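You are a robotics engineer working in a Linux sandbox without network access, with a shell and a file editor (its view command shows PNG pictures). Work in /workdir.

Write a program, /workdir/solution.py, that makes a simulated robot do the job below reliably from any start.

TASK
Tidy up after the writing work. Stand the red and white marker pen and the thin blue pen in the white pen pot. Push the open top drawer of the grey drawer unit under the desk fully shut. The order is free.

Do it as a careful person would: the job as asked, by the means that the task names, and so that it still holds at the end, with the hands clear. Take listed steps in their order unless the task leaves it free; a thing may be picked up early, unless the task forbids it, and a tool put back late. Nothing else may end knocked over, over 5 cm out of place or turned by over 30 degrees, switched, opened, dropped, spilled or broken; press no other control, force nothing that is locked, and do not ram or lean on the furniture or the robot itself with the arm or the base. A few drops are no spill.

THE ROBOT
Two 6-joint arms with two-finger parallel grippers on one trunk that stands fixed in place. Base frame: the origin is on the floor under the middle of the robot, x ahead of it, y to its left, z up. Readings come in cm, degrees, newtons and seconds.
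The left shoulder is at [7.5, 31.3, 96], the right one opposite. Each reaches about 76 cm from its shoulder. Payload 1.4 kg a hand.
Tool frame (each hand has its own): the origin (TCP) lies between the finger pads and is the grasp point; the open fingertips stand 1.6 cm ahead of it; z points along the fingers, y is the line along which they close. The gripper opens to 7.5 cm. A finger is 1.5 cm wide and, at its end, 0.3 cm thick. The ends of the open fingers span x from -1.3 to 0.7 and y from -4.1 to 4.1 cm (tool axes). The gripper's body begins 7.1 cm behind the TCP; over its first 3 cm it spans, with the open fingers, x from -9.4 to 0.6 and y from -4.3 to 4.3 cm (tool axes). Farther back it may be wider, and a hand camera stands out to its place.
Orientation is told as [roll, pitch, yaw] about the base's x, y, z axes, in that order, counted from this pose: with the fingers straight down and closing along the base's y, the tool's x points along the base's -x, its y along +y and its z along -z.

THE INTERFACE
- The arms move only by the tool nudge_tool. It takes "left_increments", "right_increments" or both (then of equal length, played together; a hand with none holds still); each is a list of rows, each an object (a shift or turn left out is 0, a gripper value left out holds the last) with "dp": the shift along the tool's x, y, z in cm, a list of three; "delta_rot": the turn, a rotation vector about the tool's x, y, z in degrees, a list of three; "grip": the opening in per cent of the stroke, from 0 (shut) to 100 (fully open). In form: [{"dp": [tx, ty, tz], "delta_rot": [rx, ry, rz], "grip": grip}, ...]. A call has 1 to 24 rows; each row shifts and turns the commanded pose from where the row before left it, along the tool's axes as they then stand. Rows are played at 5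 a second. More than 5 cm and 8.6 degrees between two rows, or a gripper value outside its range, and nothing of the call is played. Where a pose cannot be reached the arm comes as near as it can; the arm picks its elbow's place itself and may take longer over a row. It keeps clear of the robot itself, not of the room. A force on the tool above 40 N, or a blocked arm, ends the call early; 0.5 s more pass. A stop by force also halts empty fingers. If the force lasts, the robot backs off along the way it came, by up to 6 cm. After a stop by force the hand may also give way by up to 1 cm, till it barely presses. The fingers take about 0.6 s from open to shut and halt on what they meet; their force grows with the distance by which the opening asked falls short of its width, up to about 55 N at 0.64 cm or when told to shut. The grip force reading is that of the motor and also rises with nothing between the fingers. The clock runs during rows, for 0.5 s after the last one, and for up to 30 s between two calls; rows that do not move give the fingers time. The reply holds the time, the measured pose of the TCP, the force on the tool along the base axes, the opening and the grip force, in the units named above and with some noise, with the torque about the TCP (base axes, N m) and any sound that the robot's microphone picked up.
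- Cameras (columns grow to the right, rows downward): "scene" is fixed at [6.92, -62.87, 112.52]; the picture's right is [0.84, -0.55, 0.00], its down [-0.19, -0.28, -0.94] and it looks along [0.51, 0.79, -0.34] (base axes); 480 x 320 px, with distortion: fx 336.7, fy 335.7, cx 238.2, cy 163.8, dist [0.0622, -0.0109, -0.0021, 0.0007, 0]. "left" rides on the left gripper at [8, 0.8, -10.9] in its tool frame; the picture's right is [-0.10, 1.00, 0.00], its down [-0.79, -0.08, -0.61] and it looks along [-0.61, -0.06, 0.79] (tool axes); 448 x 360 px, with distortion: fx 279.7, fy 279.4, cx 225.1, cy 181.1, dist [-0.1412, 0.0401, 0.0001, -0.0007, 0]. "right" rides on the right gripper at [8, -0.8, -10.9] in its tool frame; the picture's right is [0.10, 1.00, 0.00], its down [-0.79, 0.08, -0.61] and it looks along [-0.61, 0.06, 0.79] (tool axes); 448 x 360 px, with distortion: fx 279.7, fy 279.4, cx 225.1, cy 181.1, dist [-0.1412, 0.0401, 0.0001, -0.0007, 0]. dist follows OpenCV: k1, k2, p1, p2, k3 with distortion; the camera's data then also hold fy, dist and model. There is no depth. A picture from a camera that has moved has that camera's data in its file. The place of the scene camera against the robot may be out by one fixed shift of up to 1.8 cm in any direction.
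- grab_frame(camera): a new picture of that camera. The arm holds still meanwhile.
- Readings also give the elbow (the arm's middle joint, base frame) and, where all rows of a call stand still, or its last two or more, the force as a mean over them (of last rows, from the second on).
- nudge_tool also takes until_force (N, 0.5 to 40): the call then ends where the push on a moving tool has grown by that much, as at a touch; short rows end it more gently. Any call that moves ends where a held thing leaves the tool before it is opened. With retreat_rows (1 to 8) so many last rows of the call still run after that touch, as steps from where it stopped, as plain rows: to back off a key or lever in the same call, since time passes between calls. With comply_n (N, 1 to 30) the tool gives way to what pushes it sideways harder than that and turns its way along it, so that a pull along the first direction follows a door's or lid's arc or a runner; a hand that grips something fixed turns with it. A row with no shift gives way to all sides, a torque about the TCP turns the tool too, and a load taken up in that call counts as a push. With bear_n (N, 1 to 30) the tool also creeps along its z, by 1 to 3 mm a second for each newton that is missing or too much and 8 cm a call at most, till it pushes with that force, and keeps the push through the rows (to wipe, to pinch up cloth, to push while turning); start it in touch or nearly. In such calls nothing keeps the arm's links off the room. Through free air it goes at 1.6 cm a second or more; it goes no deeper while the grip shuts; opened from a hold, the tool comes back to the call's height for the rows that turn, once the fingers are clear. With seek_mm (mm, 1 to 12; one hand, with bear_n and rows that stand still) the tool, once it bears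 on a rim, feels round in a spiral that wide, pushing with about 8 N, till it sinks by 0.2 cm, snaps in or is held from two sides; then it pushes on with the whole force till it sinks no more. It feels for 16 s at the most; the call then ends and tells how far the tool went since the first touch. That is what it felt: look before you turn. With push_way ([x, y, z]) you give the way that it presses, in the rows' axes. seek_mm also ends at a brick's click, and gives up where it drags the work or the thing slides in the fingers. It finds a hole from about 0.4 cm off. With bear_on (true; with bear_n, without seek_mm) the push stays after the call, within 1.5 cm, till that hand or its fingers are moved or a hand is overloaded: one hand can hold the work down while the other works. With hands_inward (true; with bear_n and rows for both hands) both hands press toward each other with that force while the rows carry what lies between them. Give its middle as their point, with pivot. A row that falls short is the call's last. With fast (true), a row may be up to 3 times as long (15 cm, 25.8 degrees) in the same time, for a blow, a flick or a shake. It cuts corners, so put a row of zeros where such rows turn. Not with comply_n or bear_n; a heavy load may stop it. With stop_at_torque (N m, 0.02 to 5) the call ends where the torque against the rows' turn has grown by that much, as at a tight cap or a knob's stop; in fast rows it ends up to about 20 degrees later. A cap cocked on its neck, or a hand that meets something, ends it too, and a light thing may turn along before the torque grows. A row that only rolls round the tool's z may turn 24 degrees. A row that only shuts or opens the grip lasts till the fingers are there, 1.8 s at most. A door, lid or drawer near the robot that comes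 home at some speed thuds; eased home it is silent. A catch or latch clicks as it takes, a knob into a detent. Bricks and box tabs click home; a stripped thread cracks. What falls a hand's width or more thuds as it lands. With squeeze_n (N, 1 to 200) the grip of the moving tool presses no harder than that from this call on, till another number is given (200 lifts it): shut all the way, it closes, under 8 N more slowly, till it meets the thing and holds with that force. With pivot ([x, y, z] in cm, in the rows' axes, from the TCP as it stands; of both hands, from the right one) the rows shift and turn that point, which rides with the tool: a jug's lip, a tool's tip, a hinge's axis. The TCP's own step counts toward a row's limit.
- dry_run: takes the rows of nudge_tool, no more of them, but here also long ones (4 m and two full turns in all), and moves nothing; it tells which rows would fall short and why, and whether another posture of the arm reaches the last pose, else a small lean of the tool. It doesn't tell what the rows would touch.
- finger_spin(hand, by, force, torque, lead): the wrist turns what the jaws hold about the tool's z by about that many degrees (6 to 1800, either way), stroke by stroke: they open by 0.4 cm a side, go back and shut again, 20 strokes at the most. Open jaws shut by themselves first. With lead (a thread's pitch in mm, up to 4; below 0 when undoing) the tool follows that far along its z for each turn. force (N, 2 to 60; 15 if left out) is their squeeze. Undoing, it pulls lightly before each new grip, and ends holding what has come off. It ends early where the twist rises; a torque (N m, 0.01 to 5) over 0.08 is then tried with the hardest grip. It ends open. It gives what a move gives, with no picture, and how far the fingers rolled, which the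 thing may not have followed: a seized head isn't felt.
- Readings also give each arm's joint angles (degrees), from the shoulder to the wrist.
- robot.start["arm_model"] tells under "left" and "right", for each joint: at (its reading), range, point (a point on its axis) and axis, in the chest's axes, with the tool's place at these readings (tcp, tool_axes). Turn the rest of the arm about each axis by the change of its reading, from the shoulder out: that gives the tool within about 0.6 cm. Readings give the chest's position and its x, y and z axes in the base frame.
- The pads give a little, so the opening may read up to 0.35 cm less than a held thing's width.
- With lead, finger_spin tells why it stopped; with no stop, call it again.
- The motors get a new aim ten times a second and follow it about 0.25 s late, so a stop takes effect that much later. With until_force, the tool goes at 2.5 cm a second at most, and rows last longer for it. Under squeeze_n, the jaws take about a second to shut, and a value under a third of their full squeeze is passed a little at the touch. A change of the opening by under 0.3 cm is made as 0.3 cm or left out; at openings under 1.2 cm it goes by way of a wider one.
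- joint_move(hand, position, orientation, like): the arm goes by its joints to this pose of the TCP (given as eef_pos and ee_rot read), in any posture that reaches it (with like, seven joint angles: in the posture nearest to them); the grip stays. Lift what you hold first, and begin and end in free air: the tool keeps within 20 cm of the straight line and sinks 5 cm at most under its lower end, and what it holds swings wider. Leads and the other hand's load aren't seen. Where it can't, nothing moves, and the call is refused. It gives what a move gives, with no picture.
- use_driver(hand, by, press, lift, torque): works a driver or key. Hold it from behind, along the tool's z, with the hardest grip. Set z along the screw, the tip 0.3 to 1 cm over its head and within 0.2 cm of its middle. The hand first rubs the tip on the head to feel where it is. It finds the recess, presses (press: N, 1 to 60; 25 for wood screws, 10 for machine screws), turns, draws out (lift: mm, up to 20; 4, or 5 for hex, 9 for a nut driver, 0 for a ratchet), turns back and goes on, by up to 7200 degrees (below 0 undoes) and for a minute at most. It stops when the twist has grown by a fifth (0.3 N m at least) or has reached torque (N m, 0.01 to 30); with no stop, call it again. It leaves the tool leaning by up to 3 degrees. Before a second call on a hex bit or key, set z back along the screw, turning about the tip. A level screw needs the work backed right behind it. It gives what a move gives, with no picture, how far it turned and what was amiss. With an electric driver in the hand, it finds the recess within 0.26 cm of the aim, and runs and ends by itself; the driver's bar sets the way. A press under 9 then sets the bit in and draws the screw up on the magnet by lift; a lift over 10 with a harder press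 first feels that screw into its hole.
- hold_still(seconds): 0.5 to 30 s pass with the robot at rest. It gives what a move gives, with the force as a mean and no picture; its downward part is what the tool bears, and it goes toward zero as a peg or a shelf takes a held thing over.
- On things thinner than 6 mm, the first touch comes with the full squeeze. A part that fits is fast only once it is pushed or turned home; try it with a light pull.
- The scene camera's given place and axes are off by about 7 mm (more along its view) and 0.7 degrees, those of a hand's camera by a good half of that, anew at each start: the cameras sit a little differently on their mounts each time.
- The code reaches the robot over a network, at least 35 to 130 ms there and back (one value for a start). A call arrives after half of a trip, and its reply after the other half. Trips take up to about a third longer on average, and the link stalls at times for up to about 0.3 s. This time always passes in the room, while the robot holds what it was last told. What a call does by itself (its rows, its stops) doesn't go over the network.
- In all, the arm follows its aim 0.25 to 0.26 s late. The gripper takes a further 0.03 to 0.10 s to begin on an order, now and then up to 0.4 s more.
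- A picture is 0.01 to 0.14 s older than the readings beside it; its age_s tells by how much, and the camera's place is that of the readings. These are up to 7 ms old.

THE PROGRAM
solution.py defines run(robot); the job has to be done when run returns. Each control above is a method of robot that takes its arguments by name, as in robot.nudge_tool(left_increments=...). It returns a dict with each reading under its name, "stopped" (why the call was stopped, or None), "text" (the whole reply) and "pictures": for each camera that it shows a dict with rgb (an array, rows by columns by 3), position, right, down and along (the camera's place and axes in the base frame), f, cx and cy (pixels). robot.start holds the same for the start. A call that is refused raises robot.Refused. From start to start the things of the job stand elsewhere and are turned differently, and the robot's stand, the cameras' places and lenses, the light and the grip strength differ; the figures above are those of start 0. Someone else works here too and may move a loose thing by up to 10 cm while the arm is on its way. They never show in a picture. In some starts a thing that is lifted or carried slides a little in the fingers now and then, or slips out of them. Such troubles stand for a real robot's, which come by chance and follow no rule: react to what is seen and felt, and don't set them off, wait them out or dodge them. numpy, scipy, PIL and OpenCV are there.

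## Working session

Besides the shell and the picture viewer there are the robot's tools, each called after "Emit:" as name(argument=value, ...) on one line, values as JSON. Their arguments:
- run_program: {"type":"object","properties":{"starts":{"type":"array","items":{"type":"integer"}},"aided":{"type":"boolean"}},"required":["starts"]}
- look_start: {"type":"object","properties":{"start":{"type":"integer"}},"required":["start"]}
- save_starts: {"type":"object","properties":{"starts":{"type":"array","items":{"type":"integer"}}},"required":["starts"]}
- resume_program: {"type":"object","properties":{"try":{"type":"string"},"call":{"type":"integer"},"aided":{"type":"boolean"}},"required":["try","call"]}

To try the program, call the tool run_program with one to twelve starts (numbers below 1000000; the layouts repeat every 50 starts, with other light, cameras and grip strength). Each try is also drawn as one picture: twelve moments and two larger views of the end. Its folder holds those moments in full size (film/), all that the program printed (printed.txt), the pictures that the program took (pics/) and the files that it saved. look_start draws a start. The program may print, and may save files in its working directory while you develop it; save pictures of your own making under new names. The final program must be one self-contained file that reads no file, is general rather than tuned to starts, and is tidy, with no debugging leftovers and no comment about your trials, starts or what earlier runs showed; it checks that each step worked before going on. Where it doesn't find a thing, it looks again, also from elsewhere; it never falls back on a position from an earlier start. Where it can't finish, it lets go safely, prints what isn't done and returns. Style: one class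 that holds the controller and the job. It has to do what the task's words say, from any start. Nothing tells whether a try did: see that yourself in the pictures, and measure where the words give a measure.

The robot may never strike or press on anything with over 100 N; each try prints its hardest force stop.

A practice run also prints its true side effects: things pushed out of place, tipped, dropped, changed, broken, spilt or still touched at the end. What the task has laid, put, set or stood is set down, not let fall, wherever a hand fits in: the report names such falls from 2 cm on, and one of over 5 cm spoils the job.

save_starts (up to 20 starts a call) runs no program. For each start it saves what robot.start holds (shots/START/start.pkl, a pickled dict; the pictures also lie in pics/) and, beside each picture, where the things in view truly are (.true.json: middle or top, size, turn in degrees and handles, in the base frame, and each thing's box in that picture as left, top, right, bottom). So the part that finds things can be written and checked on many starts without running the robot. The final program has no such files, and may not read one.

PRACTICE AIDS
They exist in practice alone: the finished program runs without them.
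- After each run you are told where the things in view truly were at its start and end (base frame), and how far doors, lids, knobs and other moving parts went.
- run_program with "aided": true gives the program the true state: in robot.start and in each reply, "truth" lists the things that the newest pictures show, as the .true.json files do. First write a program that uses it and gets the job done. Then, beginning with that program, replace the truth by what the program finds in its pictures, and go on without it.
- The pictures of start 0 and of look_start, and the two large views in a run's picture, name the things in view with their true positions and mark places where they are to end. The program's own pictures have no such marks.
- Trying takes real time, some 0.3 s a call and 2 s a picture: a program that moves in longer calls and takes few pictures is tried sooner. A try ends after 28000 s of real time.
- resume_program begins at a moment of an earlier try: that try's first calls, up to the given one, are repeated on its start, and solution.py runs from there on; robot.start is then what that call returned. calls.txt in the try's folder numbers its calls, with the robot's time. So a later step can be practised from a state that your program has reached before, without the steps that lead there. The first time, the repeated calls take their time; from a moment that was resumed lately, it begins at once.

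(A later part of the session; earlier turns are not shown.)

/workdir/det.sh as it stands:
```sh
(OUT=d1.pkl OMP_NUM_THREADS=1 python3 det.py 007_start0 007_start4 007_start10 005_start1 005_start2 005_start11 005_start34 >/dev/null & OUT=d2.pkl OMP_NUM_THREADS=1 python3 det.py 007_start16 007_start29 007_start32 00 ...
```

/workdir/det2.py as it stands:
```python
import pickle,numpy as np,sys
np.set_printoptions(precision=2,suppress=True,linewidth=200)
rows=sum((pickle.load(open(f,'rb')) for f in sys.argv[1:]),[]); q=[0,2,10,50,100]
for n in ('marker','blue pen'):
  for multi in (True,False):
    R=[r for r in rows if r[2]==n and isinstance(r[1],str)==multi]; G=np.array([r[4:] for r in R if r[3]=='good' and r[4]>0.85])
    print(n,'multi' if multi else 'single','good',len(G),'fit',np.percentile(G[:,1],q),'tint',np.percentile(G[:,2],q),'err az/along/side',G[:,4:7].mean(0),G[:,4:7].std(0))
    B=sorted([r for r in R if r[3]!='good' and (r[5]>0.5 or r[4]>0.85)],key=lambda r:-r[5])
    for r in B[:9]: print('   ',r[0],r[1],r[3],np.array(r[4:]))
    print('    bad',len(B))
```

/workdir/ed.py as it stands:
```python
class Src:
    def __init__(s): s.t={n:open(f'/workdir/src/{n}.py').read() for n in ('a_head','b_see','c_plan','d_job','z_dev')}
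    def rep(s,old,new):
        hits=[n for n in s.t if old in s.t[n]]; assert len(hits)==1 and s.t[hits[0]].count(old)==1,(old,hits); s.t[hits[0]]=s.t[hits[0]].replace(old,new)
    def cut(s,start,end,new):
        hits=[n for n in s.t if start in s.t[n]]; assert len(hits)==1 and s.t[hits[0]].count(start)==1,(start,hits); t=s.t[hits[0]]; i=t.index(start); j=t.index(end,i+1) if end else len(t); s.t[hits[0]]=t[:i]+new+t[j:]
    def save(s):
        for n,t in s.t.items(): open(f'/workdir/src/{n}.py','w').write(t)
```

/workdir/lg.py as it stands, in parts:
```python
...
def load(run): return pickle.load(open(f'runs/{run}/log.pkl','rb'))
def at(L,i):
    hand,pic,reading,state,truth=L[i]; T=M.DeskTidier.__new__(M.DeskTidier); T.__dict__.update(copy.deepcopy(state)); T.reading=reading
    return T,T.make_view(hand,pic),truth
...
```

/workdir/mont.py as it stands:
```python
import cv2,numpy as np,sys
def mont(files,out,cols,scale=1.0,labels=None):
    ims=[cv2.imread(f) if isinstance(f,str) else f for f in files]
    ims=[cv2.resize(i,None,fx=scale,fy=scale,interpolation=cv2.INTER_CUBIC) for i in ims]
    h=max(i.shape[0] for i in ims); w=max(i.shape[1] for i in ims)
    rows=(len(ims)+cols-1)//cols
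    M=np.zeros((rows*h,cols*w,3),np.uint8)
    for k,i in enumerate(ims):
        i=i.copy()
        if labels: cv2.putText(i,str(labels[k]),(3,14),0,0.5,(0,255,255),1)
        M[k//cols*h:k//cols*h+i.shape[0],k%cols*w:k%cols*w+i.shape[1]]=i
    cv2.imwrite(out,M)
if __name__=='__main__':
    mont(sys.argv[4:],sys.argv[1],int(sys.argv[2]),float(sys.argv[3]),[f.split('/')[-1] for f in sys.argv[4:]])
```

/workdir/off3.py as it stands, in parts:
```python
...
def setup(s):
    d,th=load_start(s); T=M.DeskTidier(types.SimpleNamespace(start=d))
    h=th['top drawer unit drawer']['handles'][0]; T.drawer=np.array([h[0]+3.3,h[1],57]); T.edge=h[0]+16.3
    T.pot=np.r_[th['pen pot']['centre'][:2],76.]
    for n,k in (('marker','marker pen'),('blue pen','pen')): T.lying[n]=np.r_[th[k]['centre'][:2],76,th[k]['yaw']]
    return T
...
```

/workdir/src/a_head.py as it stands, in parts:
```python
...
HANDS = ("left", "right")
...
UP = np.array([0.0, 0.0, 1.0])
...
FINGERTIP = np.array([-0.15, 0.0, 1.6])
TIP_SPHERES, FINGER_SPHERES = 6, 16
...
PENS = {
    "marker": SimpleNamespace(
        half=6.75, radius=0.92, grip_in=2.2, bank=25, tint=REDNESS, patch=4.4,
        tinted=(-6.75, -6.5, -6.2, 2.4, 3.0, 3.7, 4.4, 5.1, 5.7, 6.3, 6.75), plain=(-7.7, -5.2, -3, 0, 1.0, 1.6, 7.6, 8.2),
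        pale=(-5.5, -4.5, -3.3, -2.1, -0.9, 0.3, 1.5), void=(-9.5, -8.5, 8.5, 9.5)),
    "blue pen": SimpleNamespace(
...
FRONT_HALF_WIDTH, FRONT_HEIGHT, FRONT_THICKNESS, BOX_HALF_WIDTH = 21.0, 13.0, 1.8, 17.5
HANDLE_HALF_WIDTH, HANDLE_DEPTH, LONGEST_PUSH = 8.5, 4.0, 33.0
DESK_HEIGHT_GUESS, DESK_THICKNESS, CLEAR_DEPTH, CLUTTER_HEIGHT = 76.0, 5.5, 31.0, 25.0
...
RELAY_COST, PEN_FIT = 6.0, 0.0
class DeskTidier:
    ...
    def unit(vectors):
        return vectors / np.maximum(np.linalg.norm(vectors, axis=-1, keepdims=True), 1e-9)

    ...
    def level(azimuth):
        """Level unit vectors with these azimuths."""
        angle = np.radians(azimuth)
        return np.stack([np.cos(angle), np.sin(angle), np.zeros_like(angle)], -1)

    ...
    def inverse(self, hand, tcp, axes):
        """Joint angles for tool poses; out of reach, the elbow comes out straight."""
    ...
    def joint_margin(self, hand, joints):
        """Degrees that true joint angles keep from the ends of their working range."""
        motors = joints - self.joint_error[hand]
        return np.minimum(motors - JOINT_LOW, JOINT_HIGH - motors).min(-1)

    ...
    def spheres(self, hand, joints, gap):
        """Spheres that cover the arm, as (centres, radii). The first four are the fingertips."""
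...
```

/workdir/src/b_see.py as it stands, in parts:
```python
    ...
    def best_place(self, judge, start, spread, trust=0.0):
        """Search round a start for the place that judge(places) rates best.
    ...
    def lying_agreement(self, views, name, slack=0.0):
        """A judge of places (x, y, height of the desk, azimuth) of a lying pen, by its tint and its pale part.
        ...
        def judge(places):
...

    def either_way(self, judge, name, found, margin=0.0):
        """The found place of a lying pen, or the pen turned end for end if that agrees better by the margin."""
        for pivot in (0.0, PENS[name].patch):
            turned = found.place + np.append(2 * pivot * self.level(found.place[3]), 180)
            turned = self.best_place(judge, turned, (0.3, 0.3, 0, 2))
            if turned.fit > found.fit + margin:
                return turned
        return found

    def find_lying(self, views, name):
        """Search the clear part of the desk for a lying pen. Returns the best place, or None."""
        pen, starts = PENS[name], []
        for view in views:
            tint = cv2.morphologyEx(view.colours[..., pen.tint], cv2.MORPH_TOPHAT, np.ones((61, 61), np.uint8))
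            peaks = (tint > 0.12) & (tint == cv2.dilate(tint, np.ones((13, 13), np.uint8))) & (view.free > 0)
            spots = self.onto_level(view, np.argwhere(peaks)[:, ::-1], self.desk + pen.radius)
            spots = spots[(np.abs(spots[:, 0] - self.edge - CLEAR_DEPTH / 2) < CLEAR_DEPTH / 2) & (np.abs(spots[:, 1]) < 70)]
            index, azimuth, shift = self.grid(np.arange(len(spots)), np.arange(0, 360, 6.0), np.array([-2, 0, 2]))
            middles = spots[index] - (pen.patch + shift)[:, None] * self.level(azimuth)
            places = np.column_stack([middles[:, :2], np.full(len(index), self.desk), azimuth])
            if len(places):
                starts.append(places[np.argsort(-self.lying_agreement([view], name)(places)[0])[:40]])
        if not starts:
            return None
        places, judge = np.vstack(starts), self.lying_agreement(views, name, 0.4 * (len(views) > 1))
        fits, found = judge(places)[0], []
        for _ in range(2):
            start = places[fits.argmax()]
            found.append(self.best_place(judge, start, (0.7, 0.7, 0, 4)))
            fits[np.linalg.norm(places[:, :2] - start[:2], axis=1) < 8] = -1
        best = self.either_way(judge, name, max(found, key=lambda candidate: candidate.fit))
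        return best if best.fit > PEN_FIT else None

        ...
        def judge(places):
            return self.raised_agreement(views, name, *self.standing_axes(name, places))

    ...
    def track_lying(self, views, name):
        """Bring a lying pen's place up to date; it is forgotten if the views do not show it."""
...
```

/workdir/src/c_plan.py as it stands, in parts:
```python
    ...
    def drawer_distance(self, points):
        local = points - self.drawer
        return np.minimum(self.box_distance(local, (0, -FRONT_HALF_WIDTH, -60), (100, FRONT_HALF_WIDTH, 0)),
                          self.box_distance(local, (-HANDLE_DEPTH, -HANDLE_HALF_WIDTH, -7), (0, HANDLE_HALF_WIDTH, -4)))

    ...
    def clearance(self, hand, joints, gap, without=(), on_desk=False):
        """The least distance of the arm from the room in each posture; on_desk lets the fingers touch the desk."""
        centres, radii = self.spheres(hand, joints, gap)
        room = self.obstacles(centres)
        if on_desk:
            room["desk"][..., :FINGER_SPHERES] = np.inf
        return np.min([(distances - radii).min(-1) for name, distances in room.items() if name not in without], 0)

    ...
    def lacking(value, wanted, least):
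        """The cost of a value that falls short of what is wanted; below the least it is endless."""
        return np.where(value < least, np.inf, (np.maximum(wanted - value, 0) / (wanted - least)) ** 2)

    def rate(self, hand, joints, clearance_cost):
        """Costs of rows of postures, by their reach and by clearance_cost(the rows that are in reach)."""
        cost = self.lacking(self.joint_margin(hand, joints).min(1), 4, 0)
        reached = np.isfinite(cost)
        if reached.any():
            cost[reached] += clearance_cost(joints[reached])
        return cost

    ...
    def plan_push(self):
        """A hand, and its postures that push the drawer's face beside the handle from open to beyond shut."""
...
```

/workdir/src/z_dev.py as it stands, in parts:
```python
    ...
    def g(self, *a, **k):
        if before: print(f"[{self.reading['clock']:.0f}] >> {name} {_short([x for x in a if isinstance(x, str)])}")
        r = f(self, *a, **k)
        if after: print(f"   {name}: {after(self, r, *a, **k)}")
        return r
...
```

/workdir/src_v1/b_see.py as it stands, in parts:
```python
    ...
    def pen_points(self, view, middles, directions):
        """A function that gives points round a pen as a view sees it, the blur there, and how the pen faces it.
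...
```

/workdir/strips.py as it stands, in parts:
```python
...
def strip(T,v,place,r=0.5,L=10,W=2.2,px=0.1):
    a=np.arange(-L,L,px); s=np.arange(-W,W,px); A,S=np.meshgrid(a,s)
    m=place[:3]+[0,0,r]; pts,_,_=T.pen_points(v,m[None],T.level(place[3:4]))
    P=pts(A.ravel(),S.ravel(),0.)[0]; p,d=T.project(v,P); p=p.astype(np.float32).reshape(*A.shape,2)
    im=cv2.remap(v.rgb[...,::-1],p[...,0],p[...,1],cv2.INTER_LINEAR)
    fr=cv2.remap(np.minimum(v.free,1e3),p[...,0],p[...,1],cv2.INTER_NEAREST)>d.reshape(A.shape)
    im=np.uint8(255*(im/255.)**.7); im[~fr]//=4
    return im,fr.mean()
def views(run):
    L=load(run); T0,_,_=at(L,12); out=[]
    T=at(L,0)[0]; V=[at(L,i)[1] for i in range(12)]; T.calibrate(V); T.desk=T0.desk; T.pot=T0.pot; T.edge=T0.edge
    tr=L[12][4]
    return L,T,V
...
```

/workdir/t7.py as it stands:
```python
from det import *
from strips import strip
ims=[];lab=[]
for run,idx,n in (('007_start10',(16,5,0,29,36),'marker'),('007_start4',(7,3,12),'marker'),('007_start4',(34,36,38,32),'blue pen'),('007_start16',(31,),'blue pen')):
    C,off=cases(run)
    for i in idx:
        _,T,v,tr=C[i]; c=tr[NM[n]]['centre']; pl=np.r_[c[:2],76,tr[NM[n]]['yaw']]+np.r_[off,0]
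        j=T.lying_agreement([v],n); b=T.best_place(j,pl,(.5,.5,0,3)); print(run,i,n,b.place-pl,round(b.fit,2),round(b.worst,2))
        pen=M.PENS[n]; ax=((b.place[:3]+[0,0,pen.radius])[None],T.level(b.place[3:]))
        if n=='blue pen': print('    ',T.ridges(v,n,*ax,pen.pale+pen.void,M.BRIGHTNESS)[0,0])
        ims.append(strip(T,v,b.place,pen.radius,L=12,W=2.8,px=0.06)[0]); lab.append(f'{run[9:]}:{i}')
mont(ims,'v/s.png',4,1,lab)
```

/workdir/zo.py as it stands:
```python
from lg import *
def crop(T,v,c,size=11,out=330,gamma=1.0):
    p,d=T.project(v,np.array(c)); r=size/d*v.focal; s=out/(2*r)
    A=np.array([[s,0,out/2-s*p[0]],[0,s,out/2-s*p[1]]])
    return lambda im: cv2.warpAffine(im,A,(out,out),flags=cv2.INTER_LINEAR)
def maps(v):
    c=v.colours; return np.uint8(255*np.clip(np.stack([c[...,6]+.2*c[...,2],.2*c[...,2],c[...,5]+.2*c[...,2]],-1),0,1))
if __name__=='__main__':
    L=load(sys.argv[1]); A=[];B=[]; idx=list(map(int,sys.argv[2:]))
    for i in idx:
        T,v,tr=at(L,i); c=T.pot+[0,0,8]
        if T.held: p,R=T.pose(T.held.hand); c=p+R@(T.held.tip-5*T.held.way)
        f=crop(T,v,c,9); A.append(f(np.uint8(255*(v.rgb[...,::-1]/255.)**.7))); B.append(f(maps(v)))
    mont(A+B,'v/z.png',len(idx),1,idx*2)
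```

View /workdir/v/s.png

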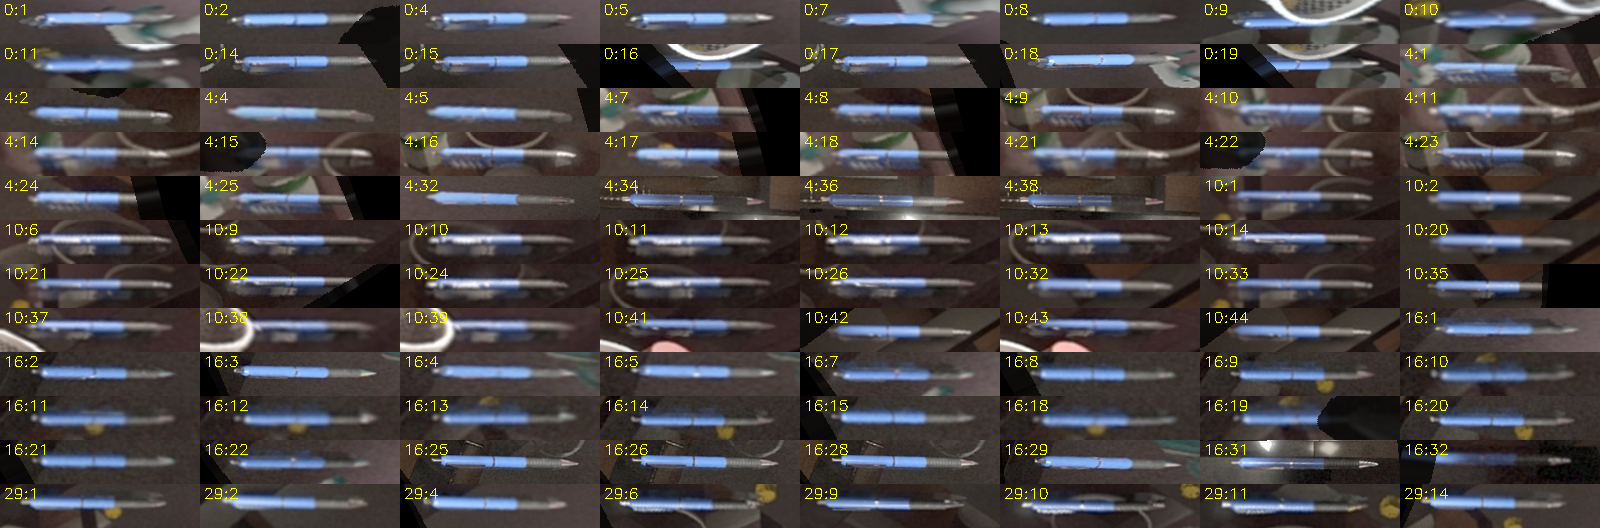

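```bash
cd /workdir && python3 - <<'E'
from ed import Src
S=Src()
S.cut('        for pivot in (0.0, PENS','    def find_lying','''        slides = np.arange(-8, 8.1, 0.4)
        places = found.place + np.column_stack([np.outer(slides, self.level(found.place[3])), np.full(len(slides), 180)])
        turned = self.best_place(judge, places[judge(places)[0].argmax()], (0.4, 0.4, 0, 3))
        return turned if turned.fit > found.fit + margin else found

''')
S.rep('def either_way(self, judge, name, found,','def either_way(self, judge, found,')
S.rep('self.either_way(judge, name, max','self.either_way(judge, max')
S.save()
t=open('strips.py').read()
t=t.replace("pts,_,_=T.pen_points(v,m[None],T.level(place[3:4]))","dd=T.level(place[3]); sd=T.unit(np.cross(dd,v.position-m))").replace("P=pts(A.ravel(),S.ravel(),0.)[0]","P=m+np.outer(A.ravel(),dd)+np.outer(S.ravel(),sd)")
open('strips.py','w').write(t)
E
python3 t7.py
```

```text
007_start10 16 marker [ 0.15  0.29  0.   -2.48] 1.1 0.75
007_start10 5 marker [ 0.06  0.15  0.   -1.98] 0.68 0.44
007_start10 0 marker [ 0.07  0.15  0.   -1.68] 0.7 0.48
007_start10 29 marker [ 0.33  0.23  0.   -1.62] 0.67 0.43
007_start10 36 marker [ 0.28  0.03  0.   -1.59] 1.01 0.74
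007_start4 7 marker [ 0.47  0.43 -0.   -0.07] 0.92 0.65
007_start4 3 marker [ 0.46  0.97 -0.   -4.4 ] 0.83 0.57
007_start4 12 marker [ 0.41  0.53 -0.   -2.19] 0.99 0.73
007_start4 34 blue pen [-0.11  0.42 -0.   -0.82] 0.77 0.69
     [0.   0.   0.04 0.46 0.65 0.5  0.41 0.   0.   0.11 0.   0.   0.  ]
007_start4 36 blue pen [-0.24  0.64 -0.   -1.94] 0.81 0.69
     [0.61 0.69 0.59 0.6  0.44 0.36 0.25 0.05 0.34 0.   0.24 0.28 0.38]
007_start4 38 blue pen [-0.26  0.52 -0.   -0.73] 0.78 0.7
     [0.   0.06 0.   0.64 0.67 0.55 0.15 0.   0.   0.03 0.   0.   0.  ]
007_start4 32 blue pen [-0.42 -0.11 -0.   -1.43] 0.91 0.7
     [0.55 0.6  0.51 0.52 0.55 0.53 0.46 0.   0.04 0.06 0.   0.08 0.  ]
007_start16 31 blue pen [ 0.17  0.59 -0.   -3.42] 0.86 0.68
     [0.23 0.49 0.53 0.29 0.5  0.63 0.5  0.   0.   0.   0.   0.   0.  ]
```

View /workdir/v/s.png

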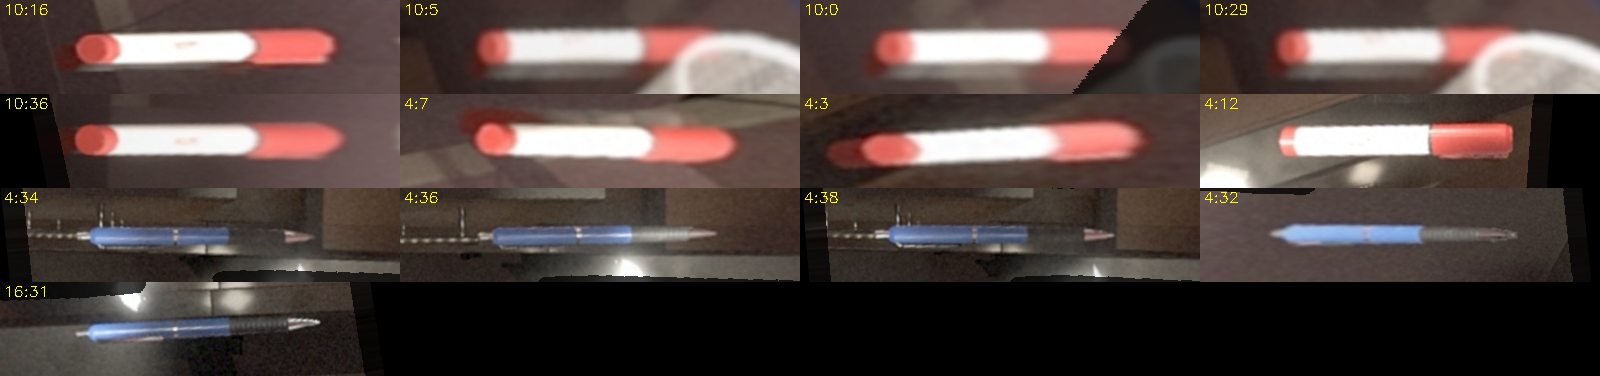

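```bash
cd /workdir && python3 - <<'E'
from ed import Src
S=Src()
S.rep('RELAY_COST, PEN_FIT = 6.0, 0.0','RELAY_COST, PEN_FIT = 6.0, 0.55')
S.rep('''            return ridge @ weights, ridge[:, :sizes[0]].mean(1)''','''            among_clutter = np.maximum(places[:, 0] - self.edge - CLEAR_DEPTH + 7, 0)
            return ridge @ weights - 0.03 * among_clutter, ridge[:, :sizes[0]].mean(1)''')
S.cut('    def track_lying','    @staticmethod\n    def convincing','''    def track_lying(self, views, name):
        """Bring a lying pen's place up to date, by the first view if it can; it is forgotten if none shows it."""
        near = self.best_place(self.lying_agreement(views[:1], name), self.lying.pop(name), (0.8, 0.8, 0, 6), 0.004)
        found = self.find_lying(views[:1], name)
        if near.fit > PEN_FIT and (found is None or found.fit < near.fit + 0.12):
            found = near
        found = found or self.find_lying(views, name)
        if found:
            self.lying[name] = found.place

''')
S.cut('    def either_way','    def find_lying','')
S.rep('''        best = self.either_way(judge, max(found, key=lambda candidate: candidate.fit))
''','''        best, slides = max(found, key=lambda candidate: candidate.fit), np.arange(-8, 8.1, 0.4)
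        turned = best.place + np.column_stack([np.outer(slides, self.level(best.place[3])), np.full(len(slides), 180)])
        turned = self.best_place(judge, turned[judge(turned)[0].argmax()], (0.4, 0.4, 0, 3))
        best = turned if turned.fit > best.fit else best
''')
S.save()
E
sh det.sh; grep -v "^   send\|set_fin" runs/007_start4/printed.txt | tail -32 | cut -c1-200; python3 zo.py 007_start4 40 41 42 43 44
```

```text
005_start32 12 18s
marker multi good 42 fit [0.84 0.86 0.91 1.06 1.12] tint [0.54 0.55 0.61 0.73 0.79] err az/along/side [-0.85  0.06 -0.2 ] [1.5  0.31 0.46]
    bad 0
marker single good 72 fit [0.69 0.74 0.89 1.02 1.15] tint [0.47 0.49 0.62 0.71 0.79] err az/along/side [-0.08  0.09  0.  ] [2.73 0.36 0.57]
    005_start11 5 flip [   0.64    0.71    0.44    1.   -178.99  -11.72    0.02    4.72   25.93]
    007_start10 17 flip [   0.36    0.69    0.43    1.   -179.48  -12.13    0.22    9.64    9.1 ]
    007_start10 5 flip [  0.45   0.69   0.44   1.   178.46 -12.25   0.43   9.51   9.14]
    007_start10 30 flip [   0.45    0.68    0.43    1.   -178.53  -12.45   -0.26    9.35    8.67]
    007_start10 4 flip [   0.45    0.68    0.42    1.   -179.92  -12.49    0.06    9.29    8.88]
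    007_start10 29 flip [  0.45   0.67   0.43   1.   178.91 -12.03   0.44   9.73   9.2 ]
    005_start0 5 flip [  0.36   0.67   0.42   1.   178.05 -12.69   0.65   2.68  30.47]
    007_start10 18 flip [   0.36    0.65    0.4     1.   -178.84  -12.37   -0.03    9.42    8.88]
    005_start16 3 off [  0.27   0.56   0.56   1.    95.58 -11.4    0.91  18.28  29.12]
    bad 9
blue pen multi good 42 fit [0.64 0.76 0.83 0.91 1.02] tint [0.59 0.6  0.64 0.71 0.76] err az/along/side [-1.28  0.31  0.27] [1.23 0.33 0.35]
    bad 0
blue pen single good 161 fit [0.6  0.64 0.73 0.86 0.99] tint [0.49 0.56 0.59 0.68 0.74] err az/along/side [-1.65  0.31  0.24] [1.83 0.42 0.34]
    007_start4 38 flip [   1.      0.81    0.66    1.   -177.18   -0.97   -0.18   10.39   -6.65]
    005_start0 10 flip [  1.     0.64   0.57   1.   172.38   1.33   0.54  18.9   -6.62]
    005_start29 6 flip [  1.     0.59   0.68   1.   179.33  -0.4    0.71   7.67 -21.22]
    bad 3
   track_pot: [64.4 13.2 75.8] TRUE [64.9, 13.9, 80.9] -38.0
   track_lying: [ 54.6 -11.5  75.8 269.8] TRUE [55.0, -11.1, 76.4] -89.0
[304] >> pick_up (blue pen)
   plan_grip: (right,[ 1.  1. 20.  0.  0.])
   look #38 right
   look #39 left
   track_pot: [64.3 13.2 75.8] TRUE [64.9, 13.9, 80.9] -38.0
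   track_lying: [ 54.7 -11.4  75.8 270.5] TRUE [55.0, -11.1, 76.4] -89.0
   touch_down: -0.44 tcp [ 54.9 -16.   77.2] off [ 0.1 -0.1  0.8] F [-0.9, 0.2, 3.0] gap 3.79 gf 0.1
[320] >> stand_in_pot ()
   look #40 left
   track_pot: [64.4 13.3 75.8] TRUE [64.9, 13.9, 80.9] -38.0
       {place=[-0.1  0.6  0.7] fit=0.68 worst=0.68 seen=1.00}
       {place=[-0.2  0.8 -0.6] fit=0.68 worst=0.68 seen=1.00}
   measure_held: True dtip [ 0.1  0.  -0.7] swing 1 middle [62.  12.2 95.4] up [ 0.5 -6.9 56.6] TRUE [62.3, 12.7, 95.3] -95.0
   touch_down: 0.27 tcp [62.1 12.4 87.8] off [0.2 0.1 0.9] F [1.0, 0.7, 1.6] gap 0.82 gf 42.9
   look #41 left
   track_pot: [64.7 13.3 75.8] TRUE [64.9, 13.9, 80.9] -38.0
[340] >> let_go ()
[348] >> inspect_pot ()
   look #42 left
   look #43 right
   track_pot: [64.9 13.  75.8] TRUE [64.9, 13.9, 80.9] -38.0
   find_standing: marker {place=[ 0.7 -0.1  0.5 -0.3 -1. ] fit=0.49 worst=0.49 seen=1.00} TRUE [65.4, 13.6, 83.1] -4.0
   find_standing: blue pen None TRUE [62.5, 13.2, 83.3] -126.0
[356] >> inspect_pot ()
   look #44 left
   look #45 right
   track_pot: [64.9 13.  75.8] TRUE [64.9, 13.9, 80.9] -38.0
   find_standing: marker {place=[ 0.7 -0.1  0.5 -0.4 -1. ] fit=0.49 worst=0.49 seen=1.00} TRUE [65.4, 13.6, 83.1] -4.0
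   find_standing: blue pen None TRUE [62.5, 13.2, 83.3] -126.0
Not done: the blue pen is not in the pot.Traceback (most recent call last):
  File "/workdir/zo.py", line 13, in <module>
    f=crop(T,v,c,9); A.append(f(np.uint8(255*(v.rgb[...,::-1]/255.)**.7))); B.append(f(maps(v)))
                                                                                       ~~~~^^^
  File "/workdir/zo.py", line 7, in maps
    c=v.colours; return np.uint8(255*np.clip(np.stack([c[...,6]+.2*c[...,2],.2*c[...,2],c[...,5]+.2*c[...,2]],-1),0,1))
                                                       ~^^^^^^^
IndexError: index 6 is out of bounds for axis 2 with size 4
```

View /workdir/v/z.png

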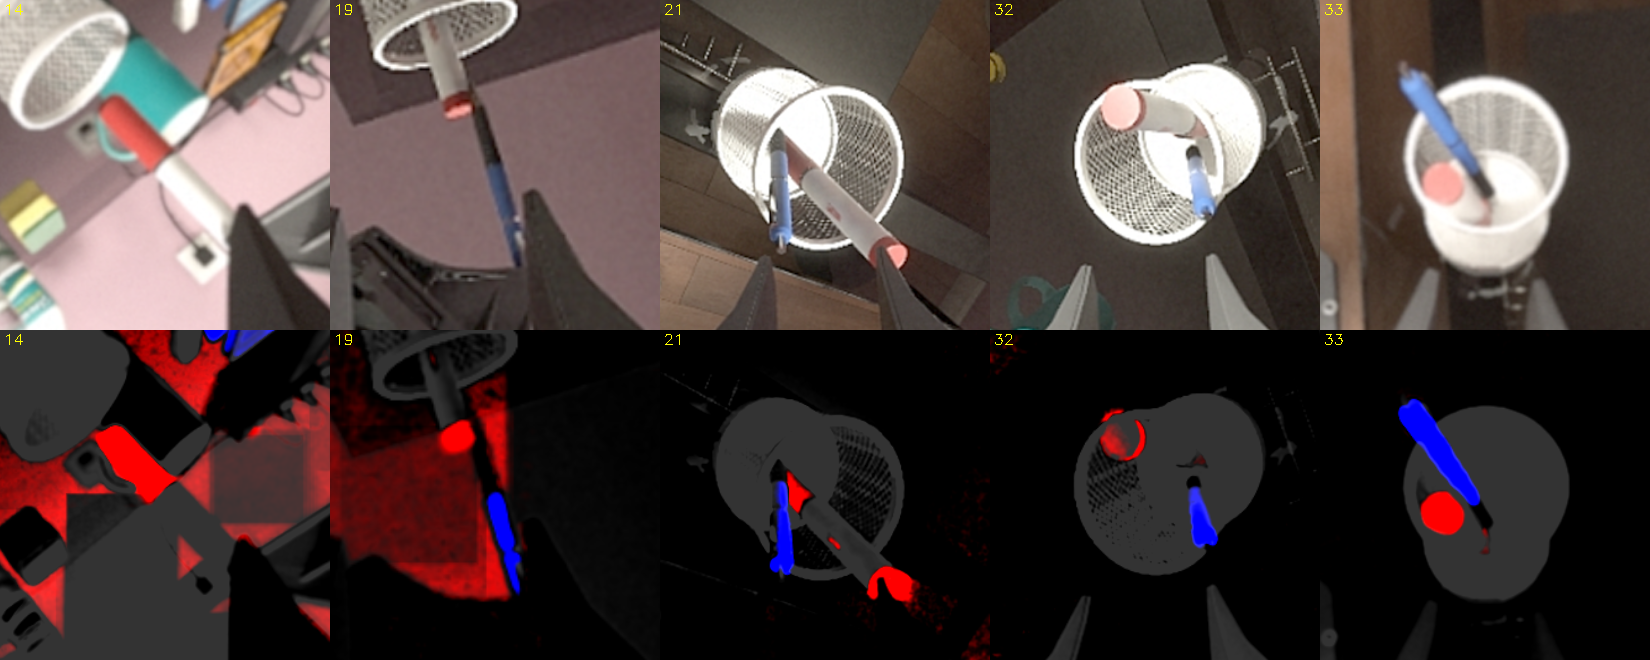

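```bash
cd /workdir && sed -i 's/c\[...,6\]+.2\*c\[...,2\],.2\*c\[...,2\],c\[...,5\]+.2\*c\[...,2\]/3*c[...,3]+.2*c[...,0],.2*c[...,0],2*c[...,2]+.2*c[...,0]/' zo.py && python3 zo.py 007_start4 40 41 42 43
```

```text
(no output)
```

View /workdir/v/z.png

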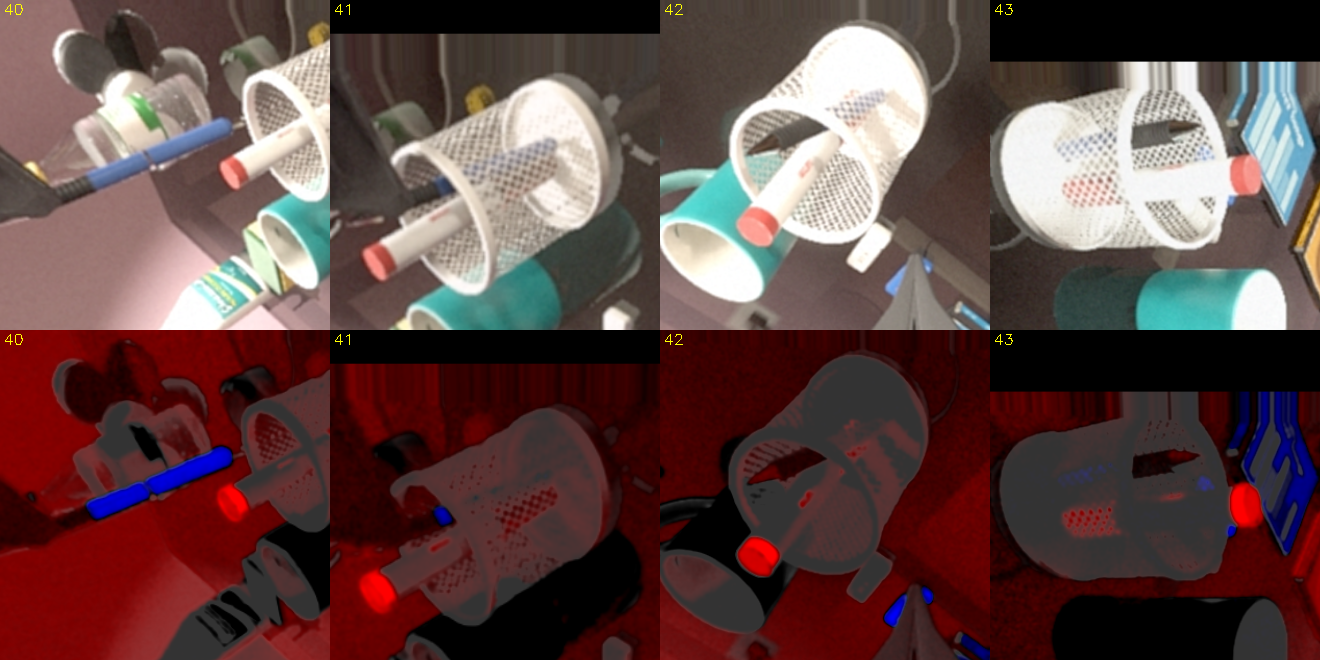

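```bash
cd /workdir && cat off3.py | head -40; cat > t8.py <<'E'
from lg import *
from scipy.spatial.transform import Rotation
L=load('007_start29'); T,v,tr=at(L,12); print(T.drawer,T.edge,T.desk)
for hand,ys in (('right',(-23,-19)),('left',(6,10))):
  for dx in (-4,-2,0,3):
    rg=np.random.default_rng(0); n=20000
    ang=rg.uniform((-90,-20,-120),(90,75,120),(n,3)); axes=Rotation.from_euler("ZYZ",ang*(1,-1,1)+(0,180,0),degrees=True).as_matrix()
    tips=np.c_[np.full(n,T.drawer[0]+dx),rg.uniform(*ys,n),np.full(n,T.drawer[2]-3)]
    j=T.inverse(hand,tips-axes@M.FINGERTIP,axes); m=T.joint_margin(hand,j); ok=m>0
    if ok.any():
        c=T.clearance(hand,j[ok],0,without=['drawer']); g=c>0.5
        print(hand,dx,ok.sum(),g.sum(),'max fwd',np.degrees(np.arcsin(axes[ok][g][:,0,2].max())) if g.any() else None,j[ok][g][axes[ok][g][:,0,2].argmax()] if g.any() else None)
    else: print(hand,dx,0)
E
python3 t8.py
```

```text
import sys,time,types,numpy as np
from util import load_start
np.set_printoptions(precision=1,suppress=True,linewidth=200)
src=''.join(open(f'src/{n}.py').read() for n in ('a_head','b_see','c_plan','d_job')); M=types.ModuleType('m'); exec(compile(src,'all','exec'),M.__dict__)
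def setup(s):
    d,th=load_start(s); T=M.DeskTidier(types.SimpleNamespace(start=d))
    h=th['top drawer unit drawer']['handles'][0]; T.drawer=np.array([h[0]+3.3,h[1],57]); T.edge=h[0]+16.3
    T.pot=np.r_[th['pen pot']['centre'][:2],76.]
    for n,k in (('marker','marker pen'),('blue pen','pen')): T.lying[n]=np.r_[th[k]['centre'][:2],76,th[k]['yaw']]
    return T
if __name__=='__main__':
  for s in map(int,sys.argv[1:] or range(40)):
    T=setup(s); t=time.time()
    for n in M.PENS:
        on=T.insertion_costs(n); p=T.plan_grip(n)
        if p is None: print(s,n,'NO GRIP'); continue
        h,g=p; gc=T.rate_grips(h,n,T.lying[n],g[None])[0]; T.held=T.hold_of(h,n,*g[:3]); place=T.lying.pop(n)
        ins=T.plan_insertion(T.held,T.plan_entries(n)); o=f'{s:2d} {n:8s} {h:5s} {g} gc {gc:.1f} ins {ins.cost:.1f} lean {np.degrees(np.arccos(-(ins.axes@T.held.way)[2])):.0f} short {ins.short} best {min(on.values()):.1f}'
        if ins.cost>M.RELAY_COST:
            T.pose=lambda h:(place[:3],None); r=T.plan_relay(); del T.pose; o+=f' RELAY {r.cost:.1f} {r.place} {r.grip}'
        print(o,f'{time.time()-t:.1f}s'); T.held=None
        if n=='marker':
            m,d=T.standing_axes(n,np.array([[*(2.7*T.level(np.array(s*47.+180))[:2]),s*47.,1]])); T.standing[n]=(m[0],d[0])
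[25.48 -6.57 56.51] 38.39999999999995 75.8026072115891
right -4 11575 6398 max fwd 39.42953018254041 [-41.81 109.3  129.8  -64.4   65.48 -10.97]
right -2 11681 7415 max fwd 40.07232288056032 [-39.31 109.73 127.14 -69.82  63.24  15.29]
right 0 11779 7796 max fwd 40.07232288056032 [-33.66 109.89 125.83 -78.95  61.48  26.88]
right 3 11978 6647 max fwd 41.98144755631118 [ 57.06  92.09 104.34  10.57 -66.26  82.18]
left -4 11332 4149 max fwd 10.930410055724277 [-37.54  89.69 135.34 -82.28 -24.08 -20.73]
left -2 11476 5705 max fwd 17.645755964997434 [-36.68  92.31 134.88 -80.36 -12.16 -89.8 ]
left 0 11657 6567 max fwd 23.863564669648397 [-58.3   73.21 113.8   -2.36  31.22 -82.62]
left 3 11915 5809 max fwd 33.975218459848485 [-60.64  77.97 104.61   3.28  43.09 -72.26]
```

```bash
cd /workdir && cat > t8.py <<'E'
from lg import *
from scipy.spatial.transform import Rotation
L=load('007_start29'); T,v,tr=at(L,12); print(T.drawer,T.edge,T.desk)
hand='right'
for dx in (-4,0,5,10,15,20,25,28,30,33):
    rg=np.random.default_rng(0); n=20000
    ang=rg.uniform((-90,-20,-120),(90,90,120),(n,3)); axes=Rotation.from_euler("ZYZ",ang*(1,-1,1)+(0,180,0),degrees=True).as_matrix()
    tips=np.c_[np.full(n,T.drawer[0]+dx),rg.uniform(-23,-19,n),np.full(n,T.drawer[2]-4)]
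    j=T.inverse(hand,tips-axes@M.FINGERTIP,axes); ok=T.joint_margin(hand,j)>0
    j=j[ok]; ang=ang[ok]; c=T.clearance(hand,j,0,without=['drawer']); ce,r=T.spheres(hand,j,0)
    d=T.drawer_distance(ce-[max(dx,0),0,0])-r; a=c>0.5; b=d[:,16:].min(1)>0.5; e=d[:,6:16].min(1)>-0.6; g=a&b&e
    print(dx,ok.sum(),a.sum(),b.sum(),e.sum(),g.sum(),np.percentile(ang[g],[5,50,95],axis=0).T.round(0).tolist() if g.any() else None, c[b&e].max().round(1))
E
python3 t8.py
```

```text
[25.48 -6.57 56.51] 38.39999999999995 75.8026072115891
-4 9964 5922 9573 9843 5797 [[-79.0, 21.0, 84.0], [-18.0, 0.0, 56.0], [-104.0, 7.0, 103.0]] 7.5
0 10086 7046 9279 1657 187 [[-58.0, 18.0, 70.0], [15.0, 32.0, 68.0], [-112.0, 7.0, 115.0]] 6.8
5 10480 4921 9709 1928 1440 [[-47.0, -7.0, 62.0], [17.0, 33.0, 60.0], [-108.0, -28.0, 96.0]] 7.4
10 10902 2794 10195 2374 2139 [[-45.0, -7.0, 60.0], [21.0, 40.0, 65.0], [-109.0, -25.0, 93.0]] 7.1
15 11382 1315 10744 2925 1152 [[-43.0, -13.0, 58.0], [36.0, 51.0, 70.0], [-113.0, -31.0, 92.0]] 6.0
20 11480 590 10958 3507 523 [[-40.0, -17.0, 61.0], [48.0, 65.0, 76.0], [-116.0, -35.0, 107.0]] 6.1
25 10186 412 9822 4080 379 [[-39.0, -17.0, 57.0], [56.0, 68.0, 78.0], [-116.0, -33.0, 107.0]] 5.9
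28 8622 389 8361 4440 376 [[-38.0, -12.0, 47.0], [57.0, 68.0, 79.0], [-115.0, -39.0, 104.0]] 4.2
30 7654 310 7484 4618 308 [[-33.0, -8.0, 36.0], [59.0, 68.0, 79.0], [-109.0, -43.0, 99.0]] 3.3
33 6238 109 6155 4746 109 [[-28.0, -7.0, 26.0], [67.0, 72.0, 78.0], [-106.0, -53.0, 97.0]] 1.6
```

```bash
cd /workdir && python3 - <<'E'
from ed import Src
S=Src()
S.cut('    def plan_push',None,'''    def plan_push(self):
        """A hand, and its postures that push the drawer's face beside the handle from open to beyond shut."""
        count, shifts = 6000, np.linspace(-4, LONGEST_PUSH, 11)
        first = self.random.uniform((-50, -10, -100), (50, 65, 100), (count, 3))
        last = self.random.uniform((-35, 55, -60), (35, 85, 60), (count, 3))
        last[:, ::2] += self.random.uniform(0, 1, (count, 1)) * (first - last)[:, ::2]
        shares = np.clip((shifts + 4) / self.random.uniform(20, 37, (count, 1)), 0, 1)
        angles = first[:, None] + shares[..., None] * (last - first)[:, None]
        axes = Rotation.from_euler("ZYZ", (angles * (1, -1, 1) + (0, 180, 0)).reshape(-1, 3), degrees=True)
        axes = axes.as_matrix().reshape(count, -1, 3, 3)
        aside = self.random.uniform(HANDLE_HALF_WIDTH + 3.5, FRONT_HALF_WIDTH - 4, (count, 1))
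        aside *= self.random.choice((-1, 1), (count, 1))
        tips = self.drawer - 4 * UP + np.stack(np.broadcast_arrays(shifts, aside, 0), -1)
        plans = []
        for hand in HANDS:
            def crowding(rows):
                centres, radii = self.spheres(hand, rows, 0)
                drawer = self.drawer_distance(centres - np.outer(np.maximum(shifts, 0), (1, 0, 0))[:, None]) - radii
                return (5 * self.lacking(self.clearance(hand, rows, 0, without=["drawer"]).min(1), 5, 0.5)
                        + 3 * self.lacking(drawer[..., FINGER_SPHERES:].min((1, 2)), 4, 0.5)
                        + 12 * self.lacking(drawer[..., TIP_SPHERES:FINGER_SPHERES].min((1, 2)), 0.8, -3))

            joints = self.inverse(hand, tips - axes @ FINGERTIP, axes)
            cost = self.rate(hand, joints, crowding) + np.linalg.norm(last - first, axis=1) / 60
            cost += 4 * (1 - axes[:, -1, 0, 2])
            plans.append((cost.min(), hand, joints[cost.argmin()]))
        cost, hand, joints = min(plans, key=lambda plan: plan[0])
        return (hand, joints) if np.isfinite(cost) else None
''')
S.save()
E
cat > t8.py <<'E'
from off3 import *
rg=np.random.default_rng(1); out=[]
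for s in range(40):
  for dx in (-2.5,2):
    T=setup(s); d=np.r_[dx,rg.uniform(-1.5,1.5),rg.uniform(-1,1)]; T.drawer+=d; T.edge+=dx; T.desk+=d[2]; t=time.time(); p=T.plan_push()
    if p is None: print(s,dx,'NONE',T.drawer); continue
    h,j=p; ce,r=T.spheres(h,j,0); sh=np.linspace(-4,33,11); dd=T.drawer_distance(ce-np.outer(np.maximum(sh,0),(1,0,0))[:,None])-r
    out.append((s,T.drawer[0],T.clearance(h,j,0,without=['drawer']).min(),dd[:,16:].min(),dd[:,6:16].min(),T.joint_margin(h,j).min(),time.time()-t))
out=np.array(out); print(np.percentile(out,[0,10,50,100],axis=0)); print(out[np.argsort(out[:,2])[:6]])
E
python3 t8.py
```

```text
2 2 NONE [37.5 -0.2 57.1]
15 2 NONE [37.5  4.4 57.4]
16 2 NONE [37.5 -1.9 57.3]
25 2 NONE [37.5  0.1 57.3]
26 2 NONE [37.5  4.1 56.4]
29 -2.5 NONE [23.  -6.4 56.8]
30 2 NONE [37.5  4.7 56.7]
32 2 NONE [37.5 -6.6 57.2]
33 2 NONE [37.5 -0.1 57.5]
37 -2.5 NONE [23.  -0.9 56.3]
[[ 0.  23.   0.5  2.6 -1.4  0.1  0.7]
 [ 3.9 28.   0.8  2.6 -0.5  0.3  0.8]
 [18.5 32.5  1.3  4.1 -0.2  1.6  1.1]
 [39.  33.   2.1  4.7  0.7  4.1  1.6]]
[[20.  28.   0.5  3.4 -0.2  1.7  1.4]
 [23.  28.   0.5  3.4 -0.2  2.9  1.1]
 [15.  33.   0.5  4.4  0.7  1.6  0.9]
 [11.  23.   0.5  2.7 -1.4  2.1  1. ]
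 [18.  32.5  0.7  4.3  0.3  0.3  0.7]
 [ 6.  32.5  0.8  4.1 -0.5  1.7  0.9]]
```

```bash
cd /workdir && python3 - <<'E'
from ed import Src
S=Src()
S.cut('    def plan_push',None,'''    def rate_pushes(self, hand, pushes, shifts):
        """The costs and the postures of pushes that move the drawer's face through these shifts.

        A push is (yaw, pitch and roll at first, the same at last, length of that turn, place on the face).
        """
        first, last, length, aside, below = np.split(pushes, (3, 6, 7, 8), 1)
        angles = first[:, None] + np.minimum((shifts - shifts[0]) / length, 1)[..., None] * (last - first)[:, None]
        axes = Rotation.from_euler("ZYZ", (angles * (1, -1, 1) + (0, 180, 0)).reshape(-1, 3), degrees=True)
        axes = axes.as_matrix().reshape(len(pushes), -1, 3, 3)
        tips = self.drawer + np.stack(np.broadcast_arrays(shifts, aside, -below), -1)
        joints = self.inverse(hand, tips - axes @ FINGERTIP, axes)

        def crowding(rows):
            centres, radii = self.spheres(hand, rows, 0)
            drawer = self.drawer_distance(centres - np.outer(np.maximum(shifts, 0), (1, 0, 0))[:, None]) - radii
            return (8 * self.lacking(self.clearance(hand, rows, 0, without=["drawer"]).min(1), 5, 0)
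                    + 3 * self.lacking(drawer[..., FINGER_SPHERES:].min((1, 2)), 4, 0.5)
                    + 12 * self.lacking(drawer[..., TIP_SPHERES:FINGER_SPHERES].min((1, 2)), 0.8, -3))

        turning = np.linalg.norm(last - first, axis=1) / 60
        return self.rate(hand, joints, crowding) + turning + 4 * (1 - axes[:, -1, 0, 2]), joints

    def plan_push(self):
        """A hand, and its postures that push the drawer's face beside the handle from open to beyond shut."""
        for lead, beyond in ((4, 4), (3, 2.5), (2, 1.5), (1, 0.5)):
            shifts, plans = np.linspace(-lead, DRAWER_TRAVEL + beyond, 13), []
            for hand, side in itertools.product(HANDS, (-1, 1)):
                low, high = np.sort([(-50, -10, -100, -35, 55, -100, 18, side * (HANDLE_HALF_WIDTH + 3.5), 3.5),
                                     (50, 65, 100, 35, 85, 100, 37, side * (FRONT_HALF_WIDTH - 4), 8)], 0)
                pushes = self.random.uniform(low, high, (2500, len(low)))
                for scatter in (0.12, 0.06, 0.03):
                    costs, joints = self.rate_pushes(hand, pushes, shifts)
                    plans.append((costs.min(), hand, joints[costs.argmin()]))
                    parents = np.repeat(pushes[np.argsort(costs)[:6]], 60, 0)
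                    pushes = np.clip(self.random.normal(parents, scatter * (high - low)), low, high)
            cost, hand, joints = min(plans, key=lambda plan: plan[0])
            if np.isfinite(cost):
                return hand, joints
        return None
''')
S.rep('HANDLE_HALF_WIDTH, HANDLE_DEPTH, LONGEST_PUSH = 8.5, 4.0, 33.0','HANDLE_HALF_WIDTH, HANDLE_DEPTH, DRAWER_TRAVEL = 8.5, 4.0, 28.0')
S.save()
E
sed -i 's/sh=np.linspace(-4,33,11)/sh=(lambda p,R:(p+R@M.FINGERTIP)[:,0]-T.drawer[0])(*T.forward(h,j))/; s/time.time()-t))/time.time()-t,sh[0],sh[-1]))/' t8.py; python3 t8.py
```

```text
[[ 0.  23.   0.2  2.2 -0.8  0.   0.4 -4.  30.5]
 [ 3.9 28.   1.5  3.1 -0.5  0.2  1.1 -4.  32. ]
 [19.5 32.5  2.5  3.8 -0.1  1.4  1.6 -4.  32. ]
 [39.  37.5  3.4  5.   1.   4.   2.9 -3.  32. ]]
[[37.  23.   0.2  2.2 -0.8  1.   1.4 -4.  32. ]
 [29.  23.   0.8  2.8 -0.8  3.6  2.9 -3.  30.5]
 [ 2.  37.5  0.8  4.9  0.6  0.4  0.4 -4.  32. ]
 [30.  37.5  1.1  4.4 -0.4  0.2  0.7 -4.  32. ]
 [25.  37.5  1.1  4.5  0.4  0.1  0.6 -4.  32. ]
 [16.  37.5  1.3  5.   0.1  0.5  0.7 -4.  32. ]]
```

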